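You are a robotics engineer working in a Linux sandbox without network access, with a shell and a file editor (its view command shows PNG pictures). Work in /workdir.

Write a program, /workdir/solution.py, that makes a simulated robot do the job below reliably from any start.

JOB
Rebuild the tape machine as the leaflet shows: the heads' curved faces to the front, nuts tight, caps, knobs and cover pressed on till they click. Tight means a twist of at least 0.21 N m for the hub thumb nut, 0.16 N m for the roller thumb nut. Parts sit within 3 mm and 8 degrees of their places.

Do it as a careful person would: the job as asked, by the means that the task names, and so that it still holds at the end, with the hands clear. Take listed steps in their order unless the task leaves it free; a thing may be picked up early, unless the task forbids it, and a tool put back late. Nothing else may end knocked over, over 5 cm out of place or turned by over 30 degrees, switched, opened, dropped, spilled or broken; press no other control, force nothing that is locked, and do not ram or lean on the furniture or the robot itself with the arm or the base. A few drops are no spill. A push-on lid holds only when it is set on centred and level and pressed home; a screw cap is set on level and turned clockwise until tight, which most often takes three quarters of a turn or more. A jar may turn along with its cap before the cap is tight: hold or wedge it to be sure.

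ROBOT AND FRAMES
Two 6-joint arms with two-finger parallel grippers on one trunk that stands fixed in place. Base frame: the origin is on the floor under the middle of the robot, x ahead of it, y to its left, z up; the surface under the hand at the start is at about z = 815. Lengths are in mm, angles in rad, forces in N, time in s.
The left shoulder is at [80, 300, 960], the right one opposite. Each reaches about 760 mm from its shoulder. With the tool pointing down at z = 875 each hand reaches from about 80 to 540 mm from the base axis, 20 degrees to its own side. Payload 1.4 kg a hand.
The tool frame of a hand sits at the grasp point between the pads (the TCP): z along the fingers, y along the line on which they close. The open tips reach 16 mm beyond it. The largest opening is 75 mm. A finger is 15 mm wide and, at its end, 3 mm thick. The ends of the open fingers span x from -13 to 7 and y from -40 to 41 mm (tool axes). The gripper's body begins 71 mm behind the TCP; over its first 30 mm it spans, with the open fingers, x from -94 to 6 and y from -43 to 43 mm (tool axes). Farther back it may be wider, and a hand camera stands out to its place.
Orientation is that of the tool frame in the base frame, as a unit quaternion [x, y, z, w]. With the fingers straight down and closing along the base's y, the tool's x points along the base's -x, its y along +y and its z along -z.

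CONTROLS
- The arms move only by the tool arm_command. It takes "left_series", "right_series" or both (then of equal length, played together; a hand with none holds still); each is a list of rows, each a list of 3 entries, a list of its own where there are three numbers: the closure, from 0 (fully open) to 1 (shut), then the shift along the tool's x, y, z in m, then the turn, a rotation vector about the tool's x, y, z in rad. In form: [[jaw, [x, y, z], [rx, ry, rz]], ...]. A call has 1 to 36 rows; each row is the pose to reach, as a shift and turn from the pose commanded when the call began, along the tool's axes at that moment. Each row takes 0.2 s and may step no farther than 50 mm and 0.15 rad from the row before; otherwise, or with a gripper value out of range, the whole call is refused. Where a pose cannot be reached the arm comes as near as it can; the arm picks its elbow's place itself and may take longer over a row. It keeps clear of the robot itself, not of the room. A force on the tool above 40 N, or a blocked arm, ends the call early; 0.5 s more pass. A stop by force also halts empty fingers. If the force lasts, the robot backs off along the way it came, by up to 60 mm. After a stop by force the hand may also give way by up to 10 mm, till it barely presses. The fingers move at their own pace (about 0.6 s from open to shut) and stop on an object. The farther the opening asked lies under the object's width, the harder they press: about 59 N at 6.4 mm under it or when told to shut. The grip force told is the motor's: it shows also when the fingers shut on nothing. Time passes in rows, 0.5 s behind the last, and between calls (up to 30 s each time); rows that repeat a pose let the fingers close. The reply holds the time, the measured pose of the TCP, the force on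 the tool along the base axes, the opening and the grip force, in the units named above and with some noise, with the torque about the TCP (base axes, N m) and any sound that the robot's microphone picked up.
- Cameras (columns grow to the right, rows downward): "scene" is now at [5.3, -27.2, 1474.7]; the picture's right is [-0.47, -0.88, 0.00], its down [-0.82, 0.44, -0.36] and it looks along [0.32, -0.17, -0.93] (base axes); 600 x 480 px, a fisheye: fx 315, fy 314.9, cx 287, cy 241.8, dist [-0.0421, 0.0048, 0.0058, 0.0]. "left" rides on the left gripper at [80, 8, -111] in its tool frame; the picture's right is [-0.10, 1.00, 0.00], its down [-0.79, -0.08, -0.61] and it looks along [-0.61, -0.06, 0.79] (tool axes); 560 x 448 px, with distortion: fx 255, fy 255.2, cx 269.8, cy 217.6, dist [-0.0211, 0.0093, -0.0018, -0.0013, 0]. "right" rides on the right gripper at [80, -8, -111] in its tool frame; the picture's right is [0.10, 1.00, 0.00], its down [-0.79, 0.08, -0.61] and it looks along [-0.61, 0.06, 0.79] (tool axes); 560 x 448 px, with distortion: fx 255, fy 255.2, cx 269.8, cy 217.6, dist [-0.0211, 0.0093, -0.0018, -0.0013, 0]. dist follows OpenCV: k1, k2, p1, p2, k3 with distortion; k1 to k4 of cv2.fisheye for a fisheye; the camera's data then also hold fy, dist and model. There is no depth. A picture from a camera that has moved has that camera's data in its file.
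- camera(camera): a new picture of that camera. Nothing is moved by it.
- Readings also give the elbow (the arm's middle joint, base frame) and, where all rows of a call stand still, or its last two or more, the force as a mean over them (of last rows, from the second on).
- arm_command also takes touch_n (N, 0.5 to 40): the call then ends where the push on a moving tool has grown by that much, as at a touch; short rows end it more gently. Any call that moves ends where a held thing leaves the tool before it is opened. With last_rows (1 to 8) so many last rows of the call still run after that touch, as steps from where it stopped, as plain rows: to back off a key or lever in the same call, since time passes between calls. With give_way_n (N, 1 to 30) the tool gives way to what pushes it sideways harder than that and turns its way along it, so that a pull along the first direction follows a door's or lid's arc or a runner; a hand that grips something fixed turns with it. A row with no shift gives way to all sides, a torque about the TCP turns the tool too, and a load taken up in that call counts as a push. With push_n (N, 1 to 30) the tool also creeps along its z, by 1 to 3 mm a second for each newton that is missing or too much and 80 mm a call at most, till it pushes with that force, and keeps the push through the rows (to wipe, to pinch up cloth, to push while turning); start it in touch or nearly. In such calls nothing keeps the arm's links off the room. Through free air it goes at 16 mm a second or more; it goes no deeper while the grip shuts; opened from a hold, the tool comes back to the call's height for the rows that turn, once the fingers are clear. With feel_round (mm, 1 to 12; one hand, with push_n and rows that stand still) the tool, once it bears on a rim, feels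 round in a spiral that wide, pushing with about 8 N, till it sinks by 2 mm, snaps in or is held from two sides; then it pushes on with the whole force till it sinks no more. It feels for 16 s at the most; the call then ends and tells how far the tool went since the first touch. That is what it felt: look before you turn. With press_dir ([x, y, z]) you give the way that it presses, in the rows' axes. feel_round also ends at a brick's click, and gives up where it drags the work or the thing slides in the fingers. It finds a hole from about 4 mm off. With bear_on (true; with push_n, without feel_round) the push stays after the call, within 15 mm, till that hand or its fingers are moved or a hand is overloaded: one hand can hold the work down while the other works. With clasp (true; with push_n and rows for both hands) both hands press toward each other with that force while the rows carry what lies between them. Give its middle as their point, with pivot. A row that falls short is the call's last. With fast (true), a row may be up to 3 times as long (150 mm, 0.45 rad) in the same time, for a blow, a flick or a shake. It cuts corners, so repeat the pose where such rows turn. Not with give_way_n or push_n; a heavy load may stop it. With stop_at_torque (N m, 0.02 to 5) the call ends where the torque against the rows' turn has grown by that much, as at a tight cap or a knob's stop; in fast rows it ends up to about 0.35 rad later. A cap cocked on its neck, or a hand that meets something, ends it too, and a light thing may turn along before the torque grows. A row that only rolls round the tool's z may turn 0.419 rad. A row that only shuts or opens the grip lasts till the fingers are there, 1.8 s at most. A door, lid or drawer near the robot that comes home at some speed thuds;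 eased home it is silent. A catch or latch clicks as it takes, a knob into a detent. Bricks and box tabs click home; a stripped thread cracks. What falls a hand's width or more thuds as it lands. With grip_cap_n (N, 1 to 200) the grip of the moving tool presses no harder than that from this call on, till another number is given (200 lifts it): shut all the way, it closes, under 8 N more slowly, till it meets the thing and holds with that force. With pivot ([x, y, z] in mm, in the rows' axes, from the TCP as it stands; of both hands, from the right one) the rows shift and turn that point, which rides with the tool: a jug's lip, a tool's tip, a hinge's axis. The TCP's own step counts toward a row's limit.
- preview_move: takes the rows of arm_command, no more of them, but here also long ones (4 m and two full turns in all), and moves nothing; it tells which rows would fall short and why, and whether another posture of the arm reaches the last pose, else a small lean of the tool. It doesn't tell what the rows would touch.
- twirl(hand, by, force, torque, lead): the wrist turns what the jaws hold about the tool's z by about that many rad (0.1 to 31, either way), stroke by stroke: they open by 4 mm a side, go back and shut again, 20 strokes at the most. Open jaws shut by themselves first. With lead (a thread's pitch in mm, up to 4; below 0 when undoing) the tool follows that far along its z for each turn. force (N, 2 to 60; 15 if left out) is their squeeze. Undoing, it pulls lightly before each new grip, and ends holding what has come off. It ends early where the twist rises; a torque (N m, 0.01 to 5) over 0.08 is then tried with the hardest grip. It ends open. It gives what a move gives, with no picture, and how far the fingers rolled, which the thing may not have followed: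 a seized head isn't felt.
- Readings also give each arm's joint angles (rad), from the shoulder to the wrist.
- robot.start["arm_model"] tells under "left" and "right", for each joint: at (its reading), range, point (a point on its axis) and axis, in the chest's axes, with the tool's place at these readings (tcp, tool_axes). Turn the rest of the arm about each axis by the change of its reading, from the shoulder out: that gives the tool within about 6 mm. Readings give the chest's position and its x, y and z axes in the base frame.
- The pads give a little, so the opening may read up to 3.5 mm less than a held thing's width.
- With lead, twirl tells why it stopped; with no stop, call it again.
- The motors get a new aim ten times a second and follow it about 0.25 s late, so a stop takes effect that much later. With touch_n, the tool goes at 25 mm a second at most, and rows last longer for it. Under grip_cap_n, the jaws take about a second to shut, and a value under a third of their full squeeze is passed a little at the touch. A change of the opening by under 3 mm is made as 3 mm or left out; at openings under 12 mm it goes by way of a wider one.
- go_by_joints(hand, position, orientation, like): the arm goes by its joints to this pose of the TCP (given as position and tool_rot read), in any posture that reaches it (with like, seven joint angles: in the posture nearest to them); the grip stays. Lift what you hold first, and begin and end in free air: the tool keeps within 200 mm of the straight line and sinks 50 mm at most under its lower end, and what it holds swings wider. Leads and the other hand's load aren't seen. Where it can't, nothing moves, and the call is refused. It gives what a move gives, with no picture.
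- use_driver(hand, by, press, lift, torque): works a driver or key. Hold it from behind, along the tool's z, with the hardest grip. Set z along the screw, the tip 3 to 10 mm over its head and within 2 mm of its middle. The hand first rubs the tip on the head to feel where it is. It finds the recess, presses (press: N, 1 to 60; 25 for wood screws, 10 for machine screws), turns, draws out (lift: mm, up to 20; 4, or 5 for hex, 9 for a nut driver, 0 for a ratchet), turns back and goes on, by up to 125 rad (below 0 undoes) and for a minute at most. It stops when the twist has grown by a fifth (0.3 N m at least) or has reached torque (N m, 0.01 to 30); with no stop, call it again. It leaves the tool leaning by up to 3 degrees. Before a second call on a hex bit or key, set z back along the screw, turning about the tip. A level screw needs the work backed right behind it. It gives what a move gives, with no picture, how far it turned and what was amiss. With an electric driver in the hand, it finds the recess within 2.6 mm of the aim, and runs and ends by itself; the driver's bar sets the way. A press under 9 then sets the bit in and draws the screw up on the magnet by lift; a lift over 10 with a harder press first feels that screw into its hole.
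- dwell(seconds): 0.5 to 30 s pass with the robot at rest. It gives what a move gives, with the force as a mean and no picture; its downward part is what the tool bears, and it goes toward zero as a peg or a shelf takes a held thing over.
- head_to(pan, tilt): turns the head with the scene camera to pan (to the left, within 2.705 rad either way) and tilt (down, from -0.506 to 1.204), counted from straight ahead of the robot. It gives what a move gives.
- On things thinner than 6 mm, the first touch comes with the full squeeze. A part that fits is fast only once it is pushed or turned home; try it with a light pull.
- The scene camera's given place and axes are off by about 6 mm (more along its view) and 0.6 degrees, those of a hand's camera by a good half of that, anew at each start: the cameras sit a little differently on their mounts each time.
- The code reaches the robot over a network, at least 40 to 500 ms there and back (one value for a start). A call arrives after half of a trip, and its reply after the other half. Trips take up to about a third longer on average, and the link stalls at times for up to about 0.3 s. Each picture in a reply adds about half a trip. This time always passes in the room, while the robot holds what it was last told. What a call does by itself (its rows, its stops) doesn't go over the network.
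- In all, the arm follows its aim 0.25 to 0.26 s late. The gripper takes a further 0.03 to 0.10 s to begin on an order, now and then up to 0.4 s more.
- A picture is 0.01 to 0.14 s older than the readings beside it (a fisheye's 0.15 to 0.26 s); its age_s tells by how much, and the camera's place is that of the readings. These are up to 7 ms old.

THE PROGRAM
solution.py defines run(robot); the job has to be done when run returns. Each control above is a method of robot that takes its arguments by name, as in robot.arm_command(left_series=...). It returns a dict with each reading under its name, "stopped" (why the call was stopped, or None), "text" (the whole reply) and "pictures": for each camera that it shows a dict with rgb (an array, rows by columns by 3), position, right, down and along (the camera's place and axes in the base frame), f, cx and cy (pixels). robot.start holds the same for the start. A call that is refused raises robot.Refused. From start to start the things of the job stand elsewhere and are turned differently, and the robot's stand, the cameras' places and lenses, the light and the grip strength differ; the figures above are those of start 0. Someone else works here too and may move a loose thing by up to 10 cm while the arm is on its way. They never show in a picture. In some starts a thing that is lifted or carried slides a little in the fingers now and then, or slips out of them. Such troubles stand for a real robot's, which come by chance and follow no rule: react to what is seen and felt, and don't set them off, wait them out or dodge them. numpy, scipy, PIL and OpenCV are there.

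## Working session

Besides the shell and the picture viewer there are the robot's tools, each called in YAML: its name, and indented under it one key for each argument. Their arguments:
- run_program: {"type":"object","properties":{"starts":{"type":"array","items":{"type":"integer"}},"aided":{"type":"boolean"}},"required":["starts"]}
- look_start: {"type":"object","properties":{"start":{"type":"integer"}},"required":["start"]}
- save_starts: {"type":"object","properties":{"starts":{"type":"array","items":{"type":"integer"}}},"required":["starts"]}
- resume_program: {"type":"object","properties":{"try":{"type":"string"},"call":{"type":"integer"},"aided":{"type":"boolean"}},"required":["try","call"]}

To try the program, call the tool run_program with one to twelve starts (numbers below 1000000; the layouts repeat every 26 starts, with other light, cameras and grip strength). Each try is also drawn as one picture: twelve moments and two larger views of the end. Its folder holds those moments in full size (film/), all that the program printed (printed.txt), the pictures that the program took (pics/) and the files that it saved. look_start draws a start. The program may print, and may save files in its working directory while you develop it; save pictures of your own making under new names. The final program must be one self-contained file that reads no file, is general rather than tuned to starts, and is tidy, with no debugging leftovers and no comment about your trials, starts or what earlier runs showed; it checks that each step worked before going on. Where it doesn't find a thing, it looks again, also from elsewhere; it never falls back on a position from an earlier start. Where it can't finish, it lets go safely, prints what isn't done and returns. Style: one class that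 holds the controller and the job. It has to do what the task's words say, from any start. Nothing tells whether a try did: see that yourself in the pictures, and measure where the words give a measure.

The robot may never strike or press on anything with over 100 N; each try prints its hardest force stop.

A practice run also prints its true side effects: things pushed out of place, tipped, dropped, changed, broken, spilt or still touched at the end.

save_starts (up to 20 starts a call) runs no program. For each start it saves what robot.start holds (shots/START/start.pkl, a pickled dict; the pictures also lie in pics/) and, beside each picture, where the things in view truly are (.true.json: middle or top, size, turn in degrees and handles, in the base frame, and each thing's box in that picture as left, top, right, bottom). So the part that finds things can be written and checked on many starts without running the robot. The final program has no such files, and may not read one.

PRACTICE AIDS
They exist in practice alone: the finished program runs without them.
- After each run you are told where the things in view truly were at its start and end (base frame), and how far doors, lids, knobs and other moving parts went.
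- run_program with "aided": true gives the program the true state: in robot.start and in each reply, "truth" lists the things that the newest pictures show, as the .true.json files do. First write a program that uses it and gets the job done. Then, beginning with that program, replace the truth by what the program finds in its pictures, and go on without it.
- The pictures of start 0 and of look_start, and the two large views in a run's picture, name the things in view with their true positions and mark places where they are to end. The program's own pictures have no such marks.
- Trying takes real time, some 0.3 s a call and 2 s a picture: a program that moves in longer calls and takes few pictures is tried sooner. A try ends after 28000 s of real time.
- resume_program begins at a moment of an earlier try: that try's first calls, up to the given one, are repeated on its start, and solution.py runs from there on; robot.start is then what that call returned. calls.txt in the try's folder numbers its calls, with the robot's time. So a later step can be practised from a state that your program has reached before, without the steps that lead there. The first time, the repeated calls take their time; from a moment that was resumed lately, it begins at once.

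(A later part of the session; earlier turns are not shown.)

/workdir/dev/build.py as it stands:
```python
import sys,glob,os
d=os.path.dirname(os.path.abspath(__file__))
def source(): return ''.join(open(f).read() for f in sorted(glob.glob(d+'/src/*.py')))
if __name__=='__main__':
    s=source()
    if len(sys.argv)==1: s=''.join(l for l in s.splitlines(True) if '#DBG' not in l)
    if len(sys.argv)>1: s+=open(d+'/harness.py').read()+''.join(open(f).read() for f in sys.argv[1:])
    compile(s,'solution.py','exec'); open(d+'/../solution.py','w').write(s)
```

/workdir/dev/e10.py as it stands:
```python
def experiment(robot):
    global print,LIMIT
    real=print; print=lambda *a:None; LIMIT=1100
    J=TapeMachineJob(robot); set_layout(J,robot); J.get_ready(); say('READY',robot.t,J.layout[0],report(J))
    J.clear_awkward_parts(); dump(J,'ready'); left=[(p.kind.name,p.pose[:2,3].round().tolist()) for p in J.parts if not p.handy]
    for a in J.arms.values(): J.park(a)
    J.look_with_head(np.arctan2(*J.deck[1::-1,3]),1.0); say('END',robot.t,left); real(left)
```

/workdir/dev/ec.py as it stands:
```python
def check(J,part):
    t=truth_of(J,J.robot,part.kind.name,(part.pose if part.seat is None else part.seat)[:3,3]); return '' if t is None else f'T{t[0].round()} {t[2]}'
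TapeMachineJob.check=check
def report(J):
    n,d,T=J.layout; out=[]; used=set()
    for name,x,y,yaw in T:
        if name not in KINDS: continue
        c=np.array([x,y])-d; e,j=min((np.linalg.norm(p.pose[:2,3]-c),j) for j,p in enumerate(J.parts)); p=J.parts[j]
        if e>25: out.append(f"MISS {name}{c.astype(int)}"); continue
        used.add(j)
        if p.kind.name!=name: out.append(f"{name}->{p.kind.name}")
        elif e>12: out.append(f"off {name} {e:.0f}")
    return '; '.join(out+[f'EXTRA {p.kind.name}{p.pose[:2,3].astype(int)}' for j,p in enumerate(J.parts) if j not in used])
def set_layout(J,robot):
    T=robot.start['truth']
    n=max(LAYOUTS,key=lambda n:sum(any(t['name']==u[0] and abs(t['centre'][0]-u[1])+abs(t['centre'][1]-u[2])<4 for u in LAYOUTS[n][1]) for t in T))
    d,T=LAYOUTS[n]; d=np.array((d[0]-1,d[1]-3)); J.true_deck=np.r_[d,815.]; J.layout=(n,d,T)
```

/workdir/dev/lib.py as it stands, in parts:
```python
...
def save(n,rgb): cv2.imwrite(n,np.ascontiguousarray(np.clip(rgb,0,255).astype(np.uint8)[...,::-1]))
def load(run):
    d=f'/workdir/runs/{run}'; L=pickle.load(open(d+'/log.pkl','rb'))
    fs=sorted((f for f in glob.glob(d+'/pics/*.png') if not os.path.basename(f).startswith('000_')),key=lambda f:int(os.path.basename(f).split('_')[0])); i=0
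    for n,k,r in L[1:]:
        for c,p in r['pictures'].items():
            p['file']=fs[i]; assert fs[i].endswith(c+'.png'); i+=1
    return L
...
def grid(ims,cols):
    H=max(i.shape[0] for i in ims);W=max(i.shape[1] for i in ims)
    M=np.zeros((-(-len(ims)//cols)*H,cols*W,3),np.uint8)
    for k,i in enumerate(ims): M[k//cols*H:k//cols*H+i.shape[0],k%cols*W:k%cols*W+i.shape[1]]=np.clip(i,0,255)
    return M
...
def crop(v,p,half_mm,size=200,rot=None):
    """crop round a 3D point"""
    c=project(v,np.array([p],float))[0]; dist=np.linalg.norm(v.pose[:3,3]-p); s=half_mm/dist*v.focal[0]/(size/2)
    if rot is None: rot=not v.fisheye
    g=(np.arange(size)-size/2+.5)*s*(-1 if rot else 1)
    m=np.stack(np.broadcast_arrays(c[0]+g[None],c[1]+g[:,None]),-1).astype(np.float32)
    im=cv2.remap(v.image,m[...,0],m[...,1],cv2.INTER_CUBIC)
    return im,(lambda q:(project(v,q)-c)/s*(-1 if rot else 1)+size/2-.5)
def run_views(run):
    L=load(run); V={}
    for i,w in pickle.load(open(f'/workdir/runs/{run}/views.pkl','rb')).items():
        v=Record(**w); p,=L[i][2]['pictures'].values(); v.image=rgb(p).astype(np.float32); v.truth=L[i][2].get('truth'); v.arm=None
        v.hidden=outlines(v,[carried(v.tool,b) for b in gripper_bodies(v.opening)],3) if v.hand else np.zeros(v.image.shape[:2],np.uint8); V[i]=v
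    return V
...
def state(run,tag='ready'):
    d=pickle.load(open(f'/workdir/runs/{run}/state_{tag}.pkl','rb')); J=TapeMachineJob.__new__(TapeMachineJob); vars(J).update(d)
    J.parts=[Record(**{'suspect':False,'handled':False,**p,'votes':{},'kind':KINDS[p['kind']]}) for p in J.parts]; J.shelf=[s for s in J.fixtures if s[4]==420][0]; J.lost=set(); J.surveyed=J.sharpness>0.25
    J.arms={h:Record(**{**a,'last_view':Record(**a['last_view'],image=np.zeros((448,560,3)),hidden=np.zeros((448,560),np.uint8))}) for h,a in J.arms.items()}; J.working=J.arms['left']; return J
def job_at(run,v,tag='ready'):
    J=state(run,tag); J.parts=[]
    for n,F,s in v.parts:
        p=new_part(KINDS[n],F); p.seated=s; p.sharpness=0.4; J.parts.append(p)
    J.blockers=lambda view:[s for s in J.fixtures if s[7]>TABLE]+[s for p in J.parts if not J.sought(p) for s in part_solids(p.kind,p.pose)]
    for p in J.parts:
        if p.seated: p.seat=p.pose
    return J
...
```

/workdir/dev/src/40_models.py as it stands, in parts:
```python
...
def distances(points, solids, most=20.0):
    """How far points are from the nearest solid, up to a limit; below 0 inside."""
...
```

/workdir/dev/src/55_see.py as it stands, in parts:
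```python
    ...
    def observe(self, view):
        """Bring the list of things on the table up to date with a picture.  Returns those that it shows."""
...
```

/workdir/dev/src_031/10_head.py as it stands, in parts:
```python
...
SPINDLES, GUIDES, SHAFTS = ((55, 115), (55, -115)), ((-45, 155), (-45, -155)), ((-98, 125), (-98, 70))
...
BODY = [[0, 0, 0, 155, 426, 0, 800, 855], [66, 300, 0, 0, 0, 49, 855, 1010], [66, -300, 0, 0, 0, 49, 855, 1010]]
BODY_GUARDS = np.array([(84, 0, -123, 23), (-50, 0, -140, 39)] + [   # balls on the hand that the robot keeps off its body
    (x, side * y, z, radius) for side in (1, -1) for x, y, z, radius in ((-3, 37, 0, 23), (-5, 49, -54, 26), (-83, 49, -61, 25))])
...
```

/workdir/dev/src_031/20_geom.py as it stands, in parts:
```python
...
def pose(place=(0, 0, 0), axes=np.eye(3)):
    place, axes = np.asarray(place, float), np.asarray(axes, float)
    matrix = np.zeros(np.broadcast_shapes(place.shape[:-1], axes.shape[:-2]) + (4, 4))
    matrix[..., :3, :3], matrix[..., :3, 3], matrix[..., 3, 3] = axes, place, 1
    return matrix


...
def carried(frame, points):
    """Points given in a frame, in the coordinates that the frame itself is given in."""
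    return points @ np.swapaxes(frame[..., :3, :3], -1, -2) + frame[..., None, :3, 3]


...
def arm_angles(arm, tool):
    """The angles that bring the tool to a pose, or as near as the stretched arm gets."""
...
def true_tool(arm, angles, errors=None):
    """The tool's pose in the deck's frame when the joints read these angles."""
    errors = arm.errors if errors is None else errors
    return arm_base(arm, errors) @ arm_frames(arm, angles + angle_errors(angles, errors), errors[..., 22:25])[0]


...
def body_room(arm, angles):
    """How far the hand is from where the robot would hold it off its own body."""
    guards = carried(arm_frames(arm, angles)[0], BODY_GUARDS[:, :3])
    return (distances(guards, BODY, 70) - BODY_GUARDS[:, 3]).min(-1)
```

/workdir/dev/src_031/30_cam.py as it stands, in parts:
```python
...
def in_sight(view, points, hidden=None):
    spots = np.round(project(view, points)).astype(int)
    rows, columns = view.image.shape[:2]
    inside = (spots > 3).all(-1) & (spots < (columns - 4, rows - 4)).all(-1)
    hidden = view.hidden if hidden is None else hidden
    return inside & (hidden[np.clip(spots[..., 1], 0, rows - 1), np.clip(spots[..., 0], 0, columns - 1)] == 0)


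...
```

View /workdir/dev/m.png

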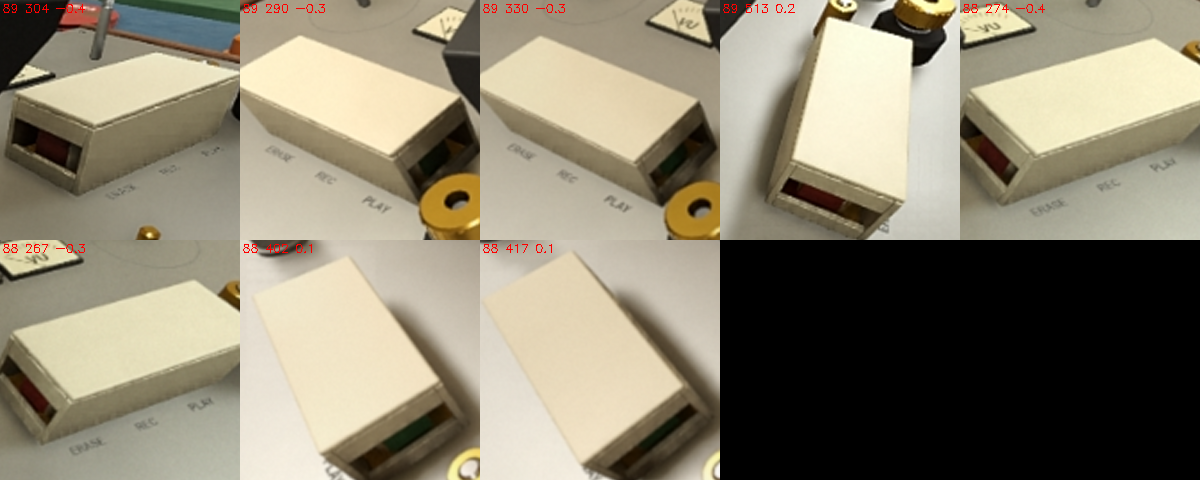

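```bash
cd /workdir/dev; cat > t99.py <<'EOF'
from lib import *
ims=[]
for run in ('031_start89','031_start88','031_start90'):
    V=run_views(run)
    for i in sorted(V)[-8:]:
        v=V[i]
        if v.hand and v.located and not v.load:
            for p in SHAFTS:
                if in_sight(v,np.array([[*p,12.]]))[0] and any(nm=='level knob' and np.hypot(*(F[:2,3]-p))<3 for nm,F,s in v.parts) and len(ims)<8: ims.append(crop(v,np.array([*p,12.]),26,150)[0])
save('m.png',grid(ims,8))
EOF
OMP_NUM_THREADS=1 python3 t99.py; grep -B12 -A6 "TROUBLE 390.7" ../runs/031_start103/out.txt | cut -c1-150; grep -B10 -A8 "TROUBLE 860.5" ../runs/031_start79/out.txt | cut -c1-150
```

```text
  IN erase head 3 sight [ 0.54 -0.04 -0.84] across [-0.  1.] middle [ 0.99 -0.08] landed [ 1.18  1.01 -0.37] top -1.63
  home [0.1  0.1  1.16] [ 0.1 -0.7  6.7]
  height 120 True -0.4 felt 1.2 [0.1 0.1] 0.01 76 95 askew [-1.8  0.2  2.7] 77 95 T[1. 0. 0.] 0
== record head  365.5 121 [-129.  313.] True ('left', np.float64(2.8), np.float64(6.2), 'pitch', np.float64(0.0), '')
  measure 122 True [0.7 0.7 0.7] [ 0.4  0.8 -0.4] 88 104
    settle [-0.03  2.72 -5.18]
    settle [-0.37  0.33  1.18]
  measure 125 False [1.7 1.3 1. ] [ 0.6 -0.7 -0.9] 72 90
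  down [-0.28 -1.22 -5.98]
  grip 22.1 23.0 [-0.96 -1.55 -4.23]
  held 128 True [ 0.9  0.1 -1.3] [-0.5  0.7  0.1 -1. ] 93 107 
  peck [6 0] [ 4.99 -2.29  7.75] 9.0 10.2
  TROUBLE 390.7 stopped in row 8 (left hand): the force on the tool passed its limit at 40 N (the readings are from after the stop); the commanded pos
  held 134 True [ 1.2  0.  -1.2] [ 0.7 -0.9  0.9 -1. ] 90 107 
  examine 139 True record head [0 1 0] [  8. -45.   0.] -0.3 99 145 T[ 2.  5. -0.] 0
  examine 141 True record head [0 0 1] [  9. -39.   0.] -1.8 88 91 T[ 1. -1. -0.] 0
  examine 144 True record head [0 0 1] [  9. -39.   0.] -1.8 93 107 T[ 1. -1. -0.] 0
== record head  449.4 145 [  9. -39.] True ('right', np.float64(0.3), np.float64(0.4), 'pitch', np.float64(0.3), '')
  measure 147 True [0.1 0.1 0.1] [-0.7 -0.1 -0.1] 91 125
  peck [2.33 5.53] [9.79 4.83 2.72] 9.0 1.6
  peck [ 3.25 -1.  ] [11.68 -4.06 -1.58] 2.7 4.2
  IN roller cap 2 sight [ 0.88 -0.3  -0.36] across [0.39 0.92] middle [ 3.15 -1.08] landed [11.68 -4.06 -1.58] top -6.28
  home [ 5.72 -1.84  3.68] [-5.1  2.2  4.5]
  push 13 [ 2.3 -1.5  7.9] [-5.1 -0.7 14.7] False False
  push 20 [-0.6 -0.8  3.5] [-0.8 -1.  21. ] False False
  push 26 [ 9.3 -6.  11.4] [-0.6 -0.6  2.2] True False
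  height 325 True 1.7 felt 3.7 [-0.1 -0.1] -0.0 15 37 askew [-0.3  0.9  1.4] 15 35 T[ 92. 574. -96.] 0
  height 328 True 0.8 felt 3.7 [-0.3  0.3] -0.0 10 44 askew [-5.9  1.6  8.9] 20 44 T[ 24. -10. -21.] 0
  height 330 True -3.5 felt 3.7 [-0.5 -0.1] 0.0 11 44 askew [-3.8 -4.   2.4] 24 44 T[ 24. -10. -21.] 0
  TROUBLE 860.5 the roller cap is not seen on its post
  search ['roller cap'] 0 1914
  panel 0.49 [ -11. -168.]
  examine 345 True roller cap [0 0 1] [ -21. -165.    0.] 0.0 44 44 T[ 0. -0.  0.] 0
  examine 348 True roller cap [0 0 1] [ -21. -165.    0.] 0.0 37 37 T[ 0. -0.  0.] 0
  examine 350 True roller cap [0 0 1] [ -21. -165.    0.] 0.0 43 44 T[ 0. -0.  0.] 0
== roller cap  896.0 351 [ 55. 421.] True ('left', np.float64(0.5), np.float64(1.1), 'pitch', np.float64(0.5), '')
  measure 353 False [3.8 4.4 4.2] [-2.4  0.8  3.2] 43 43
    settle [-2.58  1.65 -4.35]
```

View /workdir/dev/m.png

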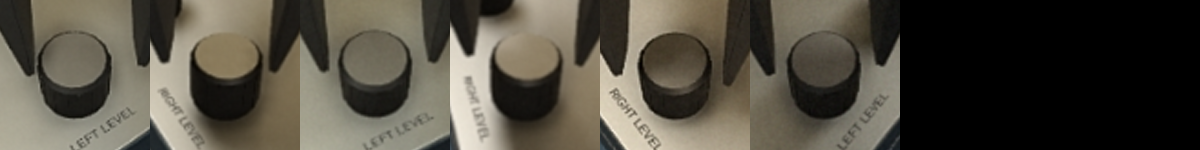

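```bash
cd /workdir/dev; python3 build.py aid.py ec.py e10.py && echo built; OMP_NUM_THREADS=1 python3 - <<'EOF'
from lib import *
run='031_start54'; V=run_views(run)
for i in (23,30,88):
    v=V[i]; J=job_at(run,v); J.parts=[p for p in J.parts]; print([(p.kind.name,p.pose[:2,3].round()) for p in J.observe(v) if p.pose[0,3]<-130])
EOF
```

```text
built
[('level knob', array([-131.,  362.])), ('level knob', array([-144.,  261.])), ('capstan sleeve', array([-158.,  146.]))]
[('capstan sleeve', array([-156.,  138.]))]
[('capstan sleeve', array([-155.,  141.]))]
```

run_program:
  starts: [2,28,54,80,106,132]
  aided: true

```text
start 2: the program ran to its end; ended at 355 s after 104 calls; force stops 0; side effects: none; picture: runs/032_start2/film.png
truly, at the start (base frame, mm): reel table middle [512.0, -80.0, 747.0], turned 25.0 degrees; hub adaptor middle [409.0, 302.0, 753.0], turned 154.0 degrees; guide roller middle [184.0, 133.0, 750.0], turned 154.0 degrees; reel table middle [513.0, -222.0, 747.0], turned 64.0 degrees; hub adaptor middle [439.0, -400.0, 753.0], turned 98.0 degrees; guide roller middle [520.0, -556.0, 750.0], turned 4.0 degrees; erase head middle [206.0, 190.0, 751.0], turned -122.0 degrees; record head middle [261.0, 203.0, 751.0], turned -64.0 degrees; playback head middle [294.0, 93.0, 751.0], turned -122.0 degrees; capstan sleeve middle [169.0, 14.0, 752.0], turned -9.0 degrees; hub thumb nut middle [415.0, 149.0, 748.0], turned -79.0 degrees; roller cap middle [281.0, 298.0, 747.0], turned -102.0 degrees; level knob middle [193.0, 236.0, 750.0], turned 103.0 degrees; hub thumb nut middle [296.0, -446.0, 748.0], turned -86.0 degrees; roller cap middle [381.0, -536.0, 747.0], turned -86.0 degrees; level knob middle [375.0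, -396.0, 750.0], turned -98.0 degrees
truly, at the end (base frame, mm): reel table middle [512.0, -80.0, 747.0], turned 25.0 degrees; hub adaptor middle [409.0, 302.0, 753.0], turned 154.0 degrees; guide roller middle [361.0, 210.0, 750.0], turned 140.0 degrees; reel table middle [513.0, -222.0, 747.0], turned 64.0 degrees; hub adaptor middle [455.0, -370.0, 753.0], turned 87.0 degrees; guide roller middle [520.0, -556.0, 750.0], turned 4.0 degrees; erase head middle [206.0, 190.0, 751.0], turned -122.0 degrees; record head middle [261.0, 203.0, 751.0], turned -64.0 degrees; playback head middle [294.0, 93.0, 751.0], turned -122.0 degrees; pinch roller middle [273.0, -637.0, 750.0], turned -13.0 degrees; hub thumb nut middle [415.0, 149.0, 748.0], turned -79.0 degrees; roller cap middle [281.0, 298.0, 747.0], turned -102.0 degrees; level knob middle [193.0, 236.0, 750.0], turned 103.0 degrees; hub thumb nut middle [333.0, -394.0, 748.0], turned 25.0 degrees; roller cap middle [414.0, -551.0, 747.0], turned -172.0 degrees; level knob middle [339.0, -352.0, 750.0], turned -106.0 degrees
[('roller thumb nut', [-83.0, -257.0]), ('capstan sleeve', [-155.0, 172.0]), ('capstan sleeve', [-158.0, 138.0])]

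start 28: the program ran to its end; ended at 321 s after 95 calls; force stops 0; side effects: none; picture: runs/032_start28/film.png
truly, at the start (base frame, mm): reel table middle [512.0, -80.0, 747.0], turned 25.0 degrees; hub adaptor middle [409.0, 302.0, 753.0], turned 154.0 degrees; guide roller middle [184.0, 133.0, 750.0], turned 154.0 degrees; reel table middle [513.0, -222.0, 747.0], turned 64.0 degrees; hub adaptor middle [439.0, -400.0, 753.0], turned 98.0 degrees; guide roller middle [520.0, -556.0, 750.0], turned 4.0 degrees; erase head middle [206.0, 190.0, 751.0], turned -122.0 degrees; record head middle [261.0, 203.0, 751.0], turned -64.0 degrees; playback head middle [294.0, 93.0, 751.0], turned -122.0 degrees; capstan sleeve middle [169.0, 14.0, 752.0], turned -9.0 degrees; pinch roller middle [273.0, -637.0, 750.0], turned -13.0 degrees; hub thumb nut middle [415.0, 149.0, 748.0], turned -79.0 degrees; roller cap middle [281.0, 298.0, 747.0], turned -102.0 degrees; level knob middle [193.0, 236.0, 750.0], turned 103.0 degrees; hub thumb nut middle [296.0, -446.0, 748.0], turned -86.0 degrees; roller cap middle [381.0, -536.0, 747.0], turned -86.0 degrees
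truly, at the end (base frame, mm): reel table middle [512.0, -80.0, 747.0], turned 25.0 degrees; hub adaptor middle [409.0, 302.0, 753.0], turned 154.0 degrees; guide roller middle [344.0, 311.0, 750.0], turned 155.0 degrees; reel table middle [513.0, -222.0, 747.0], turned 64.0 degrees; hub adaptor middle [439.0, -400.0, 753.0], turned 98.0 degrees; guide roller middle [520.0, -556.0, 750.0], turned 4.0 degrees; erase head middle [206.0, 190.0, 751.0], turned -122.0 degrees; record head middle [261.0, 203.0, 751.0], turned -64.0 degrees; playback head middle [294.0, 93.0, 751.0], turned -122.0 degrees; pinch roller middle [273.0, -637.0, 750.0], turned -13.0 degrees; hub thumb nut middle [415.0, 149.0, 748.0], turned -79.0 degrees; roller cap middle [281.0, 298.0, 747.0], turned -102.0 degrees; level knob middle [193.0, 236.0, 750.0], turned 103.0 degrees; hub thumb nut middle [296.0, -446.0, 748.0], turned -86.0 degrees; roller cap middle [381.0, -536.0, 747.0], turned -86.0 degrees; level knob middle [375.0, -396.0, 750.0], turned -98.0 degrees
[('capstan sleeve', [-156.0, 170.0]), ('capstan sleeve', [-158.0, 136.0])]

start 54: the program ran to its end; ended at 192 s after 46 calls; force stops 0; side effects: none; picture: runs/032_start54/film.png
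truly, at the start (base frame, mm): reel table middle [512.0, -80.0, 747.0], turned 25.0 degrees; hub adaptor middle [409.0, 302.0, 753.0], turned 154.0 degrees; guide roller middle [184.0, 133.0, 750.0], turned 154.0 degrees; reel table middle [513.0, -222.0, 747.0], turned 64.0 degrees; hub adaptor middle [439.0, -400.0, 753.0], turned 98.0 degrees; guide roller middle [520.0, -556.0, 750.0], turned 4.0 degrees; erase head middle [206.0, 190.0, 751.0], turned -122.0 degrees; record head middle [261.0, 203.0, 751.0], turned -64.0 degrees; playback head middle [294.0, 93.0, 751.0], turned -122.0 degrees; capstan sleeve middle [169.0, 14.0, 752.0], turned -9.0 degrees; hub thumb nut middle [415.0, 149.0, 748.0], turned -79.0 degrees; roller cap middle [281.0, 298.0, 747.0], turned -102.0 degrees; level knob middle [193.0, 236.0, 750.0], turned 103.0 degrees; hub thumb nut middle [296.0, -446.0, 748.0], turned -86.0 degrees; roller cap middle [381.0, -536.0, 747.0], turned -86.0 degrees; level knob middle [375.0, -396.0, 750.0], turned -98.0 degrees
truly, at the end (base frame, mm): reel table middle [512.0, -80.0, 747.0], turned 25.0 degrees; hub adaptor middle [409.0, 302.0, 753.0], turned 154.0 degrees; guide roller middle [362.0, 211.0, 750.0], turned 140.0 degrees; reel table middle [513.0, -222.0, 747.0], turned 64.0 degrees; hub adaptor middle [439.0, -400.0, 753.0], turned 98.0 degrees; guide roller middle [520.0, -556.0, 750.0], turned 4.0 degrees; erase head middle [206.0, 190.0, 751.0], turned -122.0 degrees; record head middle [261.0, 203.0, 751.0], turned -64.0 degrees; playback head middle [294.0, 93.0, 751.0], turned -122.0 degrees; pinch roller middle [273.0, -637.0, 750.0], turned -13.0 degrees; hub thumb nut middle [415.0, 149.0, 748.0], turned -79.0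 degrees; roller cap middle [281.0, 298.0, 747.0], turned -102.0 degrees; level knob middle [193.0, 236.0, 750.0], turned 103.0 degrees; hub thumb nut middle [296.0, -446.0, 748.0], turned -86.0 degrees; roller cap middle [381.0, -536.0, 747.0], turned -86.0 degrees; level knob middle [375.0, -396.0, 750.0], turned -98.0 degrees
[('capstan sleeve', [-160.0, 142.0])]

start 80: the program ran to its end; ended at 201 s after 46 calls; force stops 0; side effects: none; picture: runs/032_start80/film.png
truly, at the start (base frame, mm): reel table middle [512.0, -80.0, 747.0], turned 25.0 degrees; hub adaptor middle [409.0, 302.0, 753.0], turned 154.0 degrees; guide roller middle [184.0, 133.0, 750.0], turned 154.0 degrees; reel table middle [513.0, -222.0, 747.0], turned 64.0 degrees; hub adaptor middle [439.0, -400.0, 753.0], turned 98.0 degrees; guide roller middle [520.0, -556.0, 750.0], turned 4.0 degrees; erase head middle [206.0, 190.0, 751.0], turned -122.0 degrees; record head middle [261.0, 203.0, 751.0], turned -64.0 degrees; playback head middle [294.0, 93.0, 751.0], turned -122.0 degrees; capstan sleeve middle [169.0, 14.0, 752.0], turned -9.0 degrees; pinch roller middle [273.0, -637.0, 750.0], turned -13.0 degrees; hub thumb nut middle [415.0, 149.0, 748.0], turned -79.0 degrees; roller cap middle [281.0, 298.0, 747.0], turned -102.0 degrees; level knob middle [193.0, 236.0, 750.0], turned 103.0 degrees; hub thumb nut middle [296.0, -446.0, 748.0], turned -86.0 degrees; roller cap middle [381.0, -536.0, 747.0], turned -86.0 degrees
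truly, at the end (base frame, mm): reel table middle [512.0, -80.0, 747.0], turned 25.0 degrees; hub adaptor middle [409.0, 302.0, 753.0], turned 154.0 degrees; guide roller middle [306.0, 252.0, 750.0], turned 140.0 degrees; reel table middle [513.0, -222.0, 747.0], turned 64.0 degrees; hub adaptor middle [439.0, -400.0, 753.0], turned 98.0 degrees; guide roller middle [520.0, -556.0, 750.0], turned 4.0 degrees; erase head middle [206.0, 190.0, 751.0], turned -122.0 degrees; record head middle [261.0, 203.0, 751.0], turned -64.0 degrees; playback head middle [294.0, 93.0, 751.0], turned -122.0 degrees; pinch roller middle [273.0, -637.0, 750.0], turned -13.0 degrees; hub thumb nut middle [415.0, 149.0, 748.0], turned -79.0 degrees; roller cap middle [281.0, 298.0, 747.0], turned -102.0 degrees; level knob middle [193.0, 236.0, 750.0], turned 103.0 degrees; hub thumb nut middle [296.0, -446.0, 748.0], turned -86.0 degrees; roller cap middle [381.0, -536.0, 747.0], turned -86.0 degrees; level knob middle [375.0, -396.0, 750.0], turned -98.0 degrees
[('capstan sleeve', [-158.0, 150.0])]

start 106: the program ran to its end; ended at 317 s after 98 calls; force stops 0; side effects: none; picture: runs/032_start106/film.png
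truly, at the start (base frame, mm): reel table middle [512.0, -80.0, 747.0], turned 25.0 degrees; hub adaptor middle [409.0, 302.0, 753.0], turned 154.0 degrees; guide roller middle [184.0, 133.0, 750.0], turned 154.0 degrees; reel table middle [513.0, -222.0, 747.0], turned 64.0 degrees; hub adaptor middle [439.0, -400.0, 753.0], turned 98.0 degrees; guide roller middle [520.0, -556.0, 750.0], turned 4.0 degrees; erase head middle [206.0, 190.0, 751.0], turned -122.0 degrees; record head middle [261.0, 203.0, 751.0], turned -64.0 degrees; playback head middle [294.0, 93.0, 751.0], turned -122.0 degrees; capstan sleeve middle [169.0, 14.0, 752.0], turned -9.0 degrees; pinch roller middle [273.0, -637.0, 750.0], turned -13.0 degrees; hub thumb nut middle [415.0, 149.0, 748.0], turned -79.0 degrees; roller cap middle [281.0, 298.0, 747.0], turned -102.0 degrees; level knob middle [193.0, 236.0, 750.0], turned 103.0 degrees; hub thumb nut middle [296.0, -446.0, 748.0], turned -86.0 degrees; roller cap middle [381.0, -536.0, 747.0], turned -86.0 degrees
truly, at the end (base frame, mm): reel table middle [512.0, -80.0, 747.0], turned 25.0 degrees; hub adaptor middle [409.0, 302.0, 753.0], turned 154.0 degrees; guide roller middle [303.0, 251.0, 750.0], turned 139.0 degrees; reel table middle [513.0, -222.0, 747.0], turned 64.0 degrees; hub adaptor middle [439.0, -400.0, 753.0], turned 98.0 degrees; guide roller middle [520.0, -556.0, 750.0], turned 4.0 degrees; erase head middle [206.0, 190.0, 751.0], turned -122.0 degrees; record head middle [261.0, 203.0, 751.0], turned -64.0 degrees; playback head middle [294.0, 93.0, 751.0], turned -122.0 degrees; pinch roller middle [273.0, -637.0, 750.0], turned -13.0 degrees; hub thumb nut middle [415.0, 149.0, 748.0], turned -79.0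 degrees; roller cap middle [281.0, 298.0, 747.0], turned -102.0 degrees; level knob middle [193.0, 236.0, 750.0], turned 103.0 degrees; hub thumb nut middle [296.0, -446.0, 748.0], turned -86.0 degrees; roller cap middle [381.0, -536.0, 747.0], turned -86.0 degrees; level knob middle [375.0, -396.0, 750.0], turned -98.0 degrees
[('reel table', [-155.0, -137.0]), ('capstan sleeve', [-156.0, 169.0]), ('reel table', [-154.0, -52.0]), ('capstan sleeve', [-156.0, 142.0])]

start 132: the program ran to its end; ended at 155 s after 40 calls; force stops 0; side effects: none; picture: runs/032_start132/film.png
truly, at the start (base frame, mm): reel table middle [512.0, -80.0, 747.0], turned 25.0 degrees; hub adaptor middle [409.0, 302.0, 753.0], turned 154.0 degrees; guide roller middle [184.0, 133.0, 750.0], turned 154.0 degrees; reel table middle [513.0, -222.0, 747.0], turned 64.0 degrees; hub adaptor middle [439.0, -400.0, 753.0], turned 98.0 degrees; guide roller middle [520.0, -556.0, 750.0], turned 4.0 degrees; erase head middle [206.0, 190.0, 751.0], turned -122.0 degrees; record head middle [261.0, 203.0, 751.0], turned -64.0 degrees; playback head middle [294.0, 93.0, 751.0], turned -122.0 degrees; capstan sleeve middle [169.0, 14.0, 752.0], turned -9.0 degrees; pinch roller middle [273.0, -637.0, 750.0], turned -13.0 degrees; hub thumb nut middle [415.0, 149.0, 748.0], turned -79.0 degrees; roller cap middle [281.0, 298.0, 747.0], turned -102.0 degrees; level knob middle [193.0, 236.0, 750.0], turned 103.0 degrees; hub thumb nut middle [296.0, -446.0, 748.0], turned -86.0 degrees; roller cap middle [381.0, -536.0, 747.0], turned -86.0 degrees
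truly, at the end (base frame, mm): reel table middle [512.0, -80.0, 747.0], turned 25.0 degrees; hub adaptor middle [409.0, 302.0, 753.0], turned 154.0 degrees; guide roller middle [184.0, 133.0, 750.0], turned 154.0 degrees; reel table middle [513.0, -222.0, 747.0], turned 64.0 degrees; hub adaptor middle [439.0, -400.0, 753.0], turned 98.0 degrees; guide roller middle [520.0, -556.0, 750.0], turned 4.0 degrees; erase head middle [206.0, 190.0, 751.0], turned -122.0 degrees; record head middle [261.0, 203.0, 751.0], turned -64.0 degrees; playback head middle [294.0, 93.0, 751.0], turned -122.0 degrees; capstan sleeve middle [169.0, 14.0, 752.0], turned -9.0 degrees; pinch roller middle [273.0, -637.0, 750.0], turned -13.0 degrees; hub thumb nut middle [415.0, 149.0, 748.0], turned -79.0 degrees; roller cap middle [281.0, 298.0, 747.0], turned -102.0 degrees; level knob middle [193.0, 236.0, 750.0], turned 103.0 degrees; hub thumb nut middle [296.0, -446.0, 748.0], turned -86.0 degrees; roller cap middle [381.0, -536.0, 747.0], turned -86.0 degrees
[('capstan sleeve', [-157.0, 145.0])]
```

```bash
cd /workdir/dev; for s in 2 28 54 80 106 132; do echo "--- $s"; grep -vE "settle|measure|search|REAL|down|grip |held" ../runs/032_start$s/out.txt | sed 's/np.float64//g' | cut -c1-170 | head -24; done
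```

```text
--- 2
READY 63.5 2 guide roller->level knob; EXTRA roller thumb nut[ -83 -256]
== push capstan sleeve 92.7 30 [-155.  142.] False
== push capstan sleeve 92.7 30 [-155.  142.] False
== aside guide roller 92.7 30 [-139.  262.] ('left', (0.4), (2.3), array([ 40., 340., -75.]))
== push capstan sleeve 147.9 41 [-155.  142.] ('left', (-1.45), False, array([0., 1.]), (120.0), 21, (2.5), array([-0., -0.,  1.]))
== rake left 147.9 41 [-142. -349.  -75.] inf
== aside head cover 147.9 41 [-142. -349.] ('right', (1.3), (2.0), array([-40., 280., -75.]))
  SHORT  row 1 (row 1: the arm would meet the robot's body; short by 5.0 mm and 0.017 rad)
  SHORT  row 1 (row 1: the arm would meet the robot's body; short by 6.0 mm and 0.017 rad)
== push capstan sleeve 189.6 56 [-155.  142.] ('left', (-1.45), False, array([0., 1.]), (135.0), 24, (2.5), array([-0., -0.,  1.]))
== push capstan sleeve 208.6 61 [-155.  142.] ('left', (-1.45), False, array([0., 1.]), (135.0), 24, (2.5), array([-0., -0.,  1.]))
== rake left 208.6 61 [-39. 282. -75.] 0.46808480083618004
== push capstan sleeve 233.5 68 [-155.  142.] ('left', (-1.45), False, array([0., 1.]), (135.0), 38, (2.5), array([-0., -0.,  1.]))
  touch [ 6.   -2.65  3.02] [-2.   0.8  3.2]
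  swung [-0.49  0.79 -0.87] [ 2.7 -0.6  1.5] 40.3
== push capstan sleeve 256.5 76 [-155.  142.] ('left', (-1.47), True, array([0., 1.]), (135.0), 58, (3.3), array([ 0., -0.,  1.]))
  SHORT  row 10 (row 10: the arm would meet the robot's body; short by 4.0 mm and 0.0 rad)
  SHORT  row 2 (row 2: the arm would meet the robot's body; short by 4.0 mm and 0.0 rad)
  lowered [-0.28  0.51 -5.34] [-0.9  0.3  0.2]
  SHORT  row 2 (row 2: the arm would meet the robot's body; short by 4.0 mm and 0.0 rad)
  pushed 0.0 [-0.28  0.51 -5.34] [-0.7 -0.3 -0.2]
  SHORT  row 1 (row 1: the arm would meet the robot's body; short by 4.0 mm and 0.0 rad)
  pushed 35.0 [-0.28 35.41 -5.35] [ 0.3  0.4 -0.1]
  now True capstan sleeve [-155.  172.] T[  0. -30.   0.] 0
--- 28
READY 61.8 2 guide roller->level knob; roller cap->roller thumb nut; EXTRA capstan sleeve[-161  150]
== push capstan sleeve 89.2 30 [-156.  143.] ('left', (-1.45), False, array([0., 1.]), (90.0), 13, (1.8), array([-0.  ,  0.12,  0.99]))
== rake left 89.2 30 [-143. -357.  -75.] inf
== aside head cover 89.2 30 [-143. -357.] ('right', (1.3), (2.0), array([-40., 280., -75.]))
== push capstan sleeve 136.6 40 [-156.  143.] ('left', (-1.45), False, array([0., 1.]), (90.0), 13, (1.8), array([-0.  ,  0.12,  0.99]))
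== rake left 136.6 40 [-40. 280. -75.] 0.47016161669017664
== push capstan sleeve 169.4 47 [-156.  143.] ('left', (-1.45), False, array([0., 1.]), (90.0), 21, (1.9), array([-0.  ,  0.12,  0.99]))
  touch [ 4.68 -1.42  1.56] [-4.   0.8  3.9]
  swung [-0.53  0.77  0.12] [ 0.5 -0.1  1.1] 40.2
== push capstan sleeve 189.5 55 [-156.  143.] ('left', (-1.46), True, array([0., 1.]), (90.0), 31, (2.0), array([ 0., -0.,  1.]))
  SHORT  row 5 (row 5: the arm would meet the robot's body; short by 5.0 mm and 0.0 rad)
  SHORT  row 2 (row 2: the arm would meet the robot's body; short by 4.0 mm and 0.0 rad)
  lowered [ 0.34  0.5  -5.16] [0.7 0.  0.3]
  SHORT  row 2 (row 2: the arm would meet the robot's body; short by 4.0 mm and 0.0 rad)
  pushed 0.0 [ 0.44  0.5  -5.15] [1.5 0.7 0.7]
  SHORT  row 1 (row 1: the arm would meet the robot's body; short by 5.0 mm and 0.0 rad)
  pushed 31.666666666666668 [ 0.44 32.17 -5.15] [-0.3  0.   0.2]
  now True capstan sleeve [-156.  170.] T[  1. -28.   0.] 0
== push capstan sleeve 221.4 66 [-158.  136.] False
== push capstan sleeve 221.4 66 [-158.  136.] False
  touch [ 0.01  0.1  -0.13] [0.1 0.1 3. ]
  swung [-0.94  0.05 -2.89] [-0.7 -0.4  1.1] 40.2
== aside guide roller 257.0 78 [-138.  262.] ('left', (2.3), (4.1), array([ 20., 440., -75.]))
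== push capstan sleeve 287.2 90 [-158.  136.] None
--- 54
READY 66.2 2 
== push capstan sleeve 102.3 31 [-160.  142.] False
== push capstan sleeve 102.3 31 [-160.  142.] False
== aside guide roller 102.3 31 [-140.  262.] ('left', (1.7), (3.6), array([ 40., 340., -75.]))
== push capstan sleeve 152.7 41 [-160.  142.] None
== push capstan sleeve 152.7 41 [-160.  142.] None
== push capstan sleeve 152.7 41 [-160.  142.] None
== push capstan sleeve 152.7 41 [-160.  142.] None
== push capstan sleeve 152.7 41 [-160.  142.] None
END 191.2 [('capstan sleeve', [-160.0, 142.0])]
--- 80
READY 71.0 2 
== push capstan sleeve 108.0 31 [-158.  150.] False
== push capstan sleeve 108.0 31 [-158.  150.] False
== aside guide roller 108.0 31 [-141.  262.] ('left', (1.8), (3.7), array([-20., 380., -75.]))
== push capstan sleeve 160.7 41 [-158.  150.] None
== push capstan sleeve 160.7 41 [-158.  150.] None
== push capstan sleeve 160.7 41 [-158.  150.] None
== push capstan sleeve 160.7 41 [-158.  150.] None
== push capstan sleeve 160.7 41 [-158.  150.] None
END 199.9 [('capstan sleeve', [-158.0, 150.0])]
--- 106
READY 64.7 2 guide roller->level knob; EXTRA hub thumb nut[-151  326]; EXTRA reel table[-155 -136]; EXTRA reel table[-153  -52]
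== push capstan sleeve 64.7 28 [-160.  151.] False
== push capstan sleeve 64.7 28 [-160.  151.] False
== push capstan sleeve 64.7 28 [-160.  151.] ('right', (-1.45), False, array([0., 1.]), (90.0), 17, (2.9), array([ 0.11, -0.  ,  0.99]))
== rake right 64.7 28 [-143. -360.  -75.] 0.3830664381924993
== push capstan sleeve 106.4 34 [-160.  151.] ('right', (-1.45), False, array([0., 1.]), (90.0), 26, (2.9), array([ 0.11, -0.  ,  0.99]))
  touch [3.03 3.08 0.19] [-0.2 -0.1  2.2]
  swung [-0.34 -0.29 -0.71] [1.5 1.4 0.9] 40.3
== push capstan sleeve 130.6 42 [-160.  151.] ('right', (-1.45), True, array([0., 1.]), (15.0), 1, (1.0), array([-0.  , -0.35,  0.94]))
  SHORT  row 3 (row 3: the arm would meet the robot's body; short by 4.0 mm and 0.0 rad)
  SHORT  row 1 (row 1: the arm would meet the robot's body; short by 4.0 mm and 0.0 rad)
  lowered [ -0.18  -1.59 -13.96] [-0.8 -0.2  1.1]
  now True capstan sleeve [-160.  151.] T[ 5. -9.  0.] 0
== push capstan sleeve 181.9 58 [-156.  142.] ('right', (-1.43), True, array([0., 1.]), (90.0), 30, (2.0), array([-0., -0.,  1.]))
  lowered [-0.06 -0.67 -2.57] [-0.8  0.   0.7]
  pushed 0.0 [ 0.17  0.07 -1.44] [-0.5 -1.4 -0.7]
  SHORT  row 1 (row 1: the arm would meet the robot's body; short by 5.0 mm and 0.0 rad)
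  pushed 31.666666666666668 [ 0.27 31.74 -1.44] [ 0.6 -2.1  0. ]
  now True capstan sleeve [-156.  169.] T[  1. -27.   0.] 0
== push capstan sleeve 220.7 70 [-156.  142.] False
== push capstan sleeve 220.7 70 [-156.  142.] False
  touch [-0.45 -0.24  0.19] [-5.9  4.   1.6]
  swung [ 0.94 -0.63  0.31] [-1.4 -0.4  0.3] 40.3
== aside guide roller 259.1 82 [-141.  262.] ('left', (0.4), (2.3), array([-20., 380., -75.]))
--- 132
READY 68.7 2 guide roller->level knob
== push capstan sleeve 103.4 31 [-157.  145.] False
== push capstan sleeve 103.4 31 [-157.  145.] False
== push capstan sleeve 103.4 31 [-157.  145.] None
== push capstan sleeve 103.4 31 [-157.  145.] None
== push capstan sleeve 103.4 31 [-157.  145.] None
== push capstan sleeve 103.4 31 [-157.  145.] None
== push capstan sleeve 103.4 31 [-157.  145.] None
END 154.3 [('capstan sleeve', [-157.0, 145.0])]
```

```bash
cd /workdir/dev; grep -n -A14 "^def rake_hold\|^def rake_stances" src/40_models.py | cut -d- -f2- | cut -c1-170; grep -A12 "^def body_room" src/*.py | cut -d- -f2-; cat > t100.py <<'EOF'
from lib import *
import sys
for run in ('032_start2','032_start28','032_start106'):
    L=load(run); J=state(run)
    for i,(n,k,r) in enumerate(L):
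        if n=='arm_command' and "robot's body" in r['text']:
            h=[x for x in k if x.endswith('_series')][0][:-7]; arm=J.arms[h]
            R=pose(r[h+'_position'],Rotation.from_quat(r[h+'_tool_rot']).as_matrix()); a=arm_angles(arm,R); T=true_tool(arm,a)
            g=distances(carried(R,BODY_GUARDS[:,:3]),BODY,100)-BODY_GUARDS[:,3]
            print(run[4:],i,h,'read',R[:3,3].round(),'true',T[:3,3].round(),'z',T[:3,2].round(2),'x',T[:3,0].round(2),'room',body_room(arm,a).round(1),g.round())
EOF
OMP_NUM_THREADS=1 python3 t100.py
```

```text
265:def rake_hold(pitch):
    """The tool's pose on the head cover when that is held by one end, to serve as a rake."""
    return pose((0, 35, 24), tool_axes(np.pi / 2, pitch)) @ pose(-PAD)


3, 4) * 0.12, asides=(0, 6, -6, 12, -12)):
    """Poses of the cover, hanging just over the table, whose lower end pushes along x at the origin; and their costs."""
    quarter, tilt, lean, aside = (a.ravel() for a in np.meshgrid(np.arange(4) * np.pi / 2, np.arange(-3, 5) * 0.11, leans, asides))
    frames = pose(axes=about(2, quarter) @ about(1, lean) @ about(0, np.pi / 2 + tilt))
    points = carried(frames, vectors(*np.meshgrid(np.linspace(-1, 1, 7) * COVER.box[0], np.arange(7) * 5 - COVER.box[1],
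                                                  np.linspace(0, COVER.height, 7))).reshape(-1, 3))
    lowest = points[..., 2].min(1)
    heights = points[..., 2] - lowest[:, None] + RAKE_GAP
    front, low = np.where(heights < kind.height + 3, points[..., 0], -np.inf).max(1), heights < 11
    left, right = (np.where(low, side * points[..., 1], -np.inf).max(1) for side in (1, -1))
    overhang, margin = front - np.where(low, points[..., 0], -np.inf).max(1), (left + right) / 2 - np.abs(aside)
    costs = (tilt / 0.3) ** 2 + (lean / 0.3) ** 2 + (overhang / 5) ** 2 + (np.maximum(17 - margin, 0) / 7) ** 2
    return (pose(vectors(-front, aside + (right - left) / 2, RAKE_GAP - lowest)) @ frames)[margin > 4], costs[margin > 4]


src/20_geom.py:def body_room(arm, angles):
    """How far the hand is from where the robot would hold it off its own body."""
    guards = carried(arm_frames(arm, angles)[0], BODY_GUARDS[:, :3])
    return (distances(guards, BODY, 70) - BODY_GUARDS[:, 3]).min(-1)
start2 48 right read [ 174. -488.  770.] true [-143. -346.  -43.] z [-0.09 -0.21 -0.97] x [-0.01  0.98 -0.21] room 9.6 [10. 61. 69. 65. 75. 46. 26. 75.]
start2 49 right read [ 174. -488.  770.] true [-143. -346.  -43.] z [-0.09 -0.21 -0.97] x [-0.01  0.98 -0.21] room 9.6 [10. 61. 69. 65. 75. 46. 26. 75.]
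start2 79 left read [190. -24. 851.] true [-131.  107.   31.] z [-0.12  0.01 -0.99] x [ 0.99  0.   -0.12] room 7.0 [77. 61. 10. 37. 41.  7. 34. 40.]
start2 80 left read [190. -24. 850.] true [-131.  107.   30.] z [-0.12  0.01 -0.99] x [ 0.99  0.   -0.12] room 6.9 [77. 61. 10. 36. 40.  7. 33. 39.]
start2 81 left read [190. -24. 850.] true [-131.  107.   30.] z [-0.12  0.01 -0.99] x [ 0.99  0.   -0.12] room 6.9 [77. 61. 10. 36. 40.  7. 33. 39.]
start2 82 left read [190. -24. 850.] true [-131.  107.   30.] z [-0.12  0.01 -0.99] x [ 0.99  0.   -0.12] room 6.9 [77. 61. 10. 36. 40.  7. 33. 39.]
start28 58 left read [189. -23. 850.] true [-131.  109.   29.] z [-0.11 -0.   -0.99] x [ 0.99 -0.   -0.11] room 6.7 [77. 61. 10. 36. 41.  7. 32. 38.]
start28 59 left read [189. -23. 850.] true [-131.  109.   29.] z [-0.11 -0.   -0.99] x [ 0.99 -0.   -0.11] room 6.7 [77. 61. 10. 36. 41.  7. 32. 38.]
start28 60 left read [189. -23. 850.] true [-131.  109.   29.] z [-0.11 -0.   -0.99] x [ 0.99 -0.   -0.11] room 6.6 [77. 61.  9. 36. 41.  7. 32. 38.]
start28 61 left read [189. -23. 850.] true [-131.  109.   29.] z [-0.11 -0.   -0.99] x [ 0.99 -0.   -0.11] room 6.6 [77. 61.  9. 36. 41.  7. 32. 38.]
start106 47 right read [183. -28. 870.] true [-134.   85.   43.] z [-0.13  0.35 -0.93] x [ 0.99  0.04 -0.12] room 2.0 [77. 61.  2. 27. 33. 17. 63. 73.]
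start106 48 right read [183. -28. 870.] true [-135.   85.   43.] z [-0.13  0.35 -0.93] x [ 0.99  0.05 -0.12] room 1.6 [77. 61.  2. 26. 33. 16. 63. 73.]
start106 65 right read [186.  -4. 853.] true [-130.  108.   30.] z [-0.14 -0.   -0.99] x [ 0.99  0.   -0.14] room 4.7 [77. 61.  5. 32. 40.  6. 38. 46.]
```

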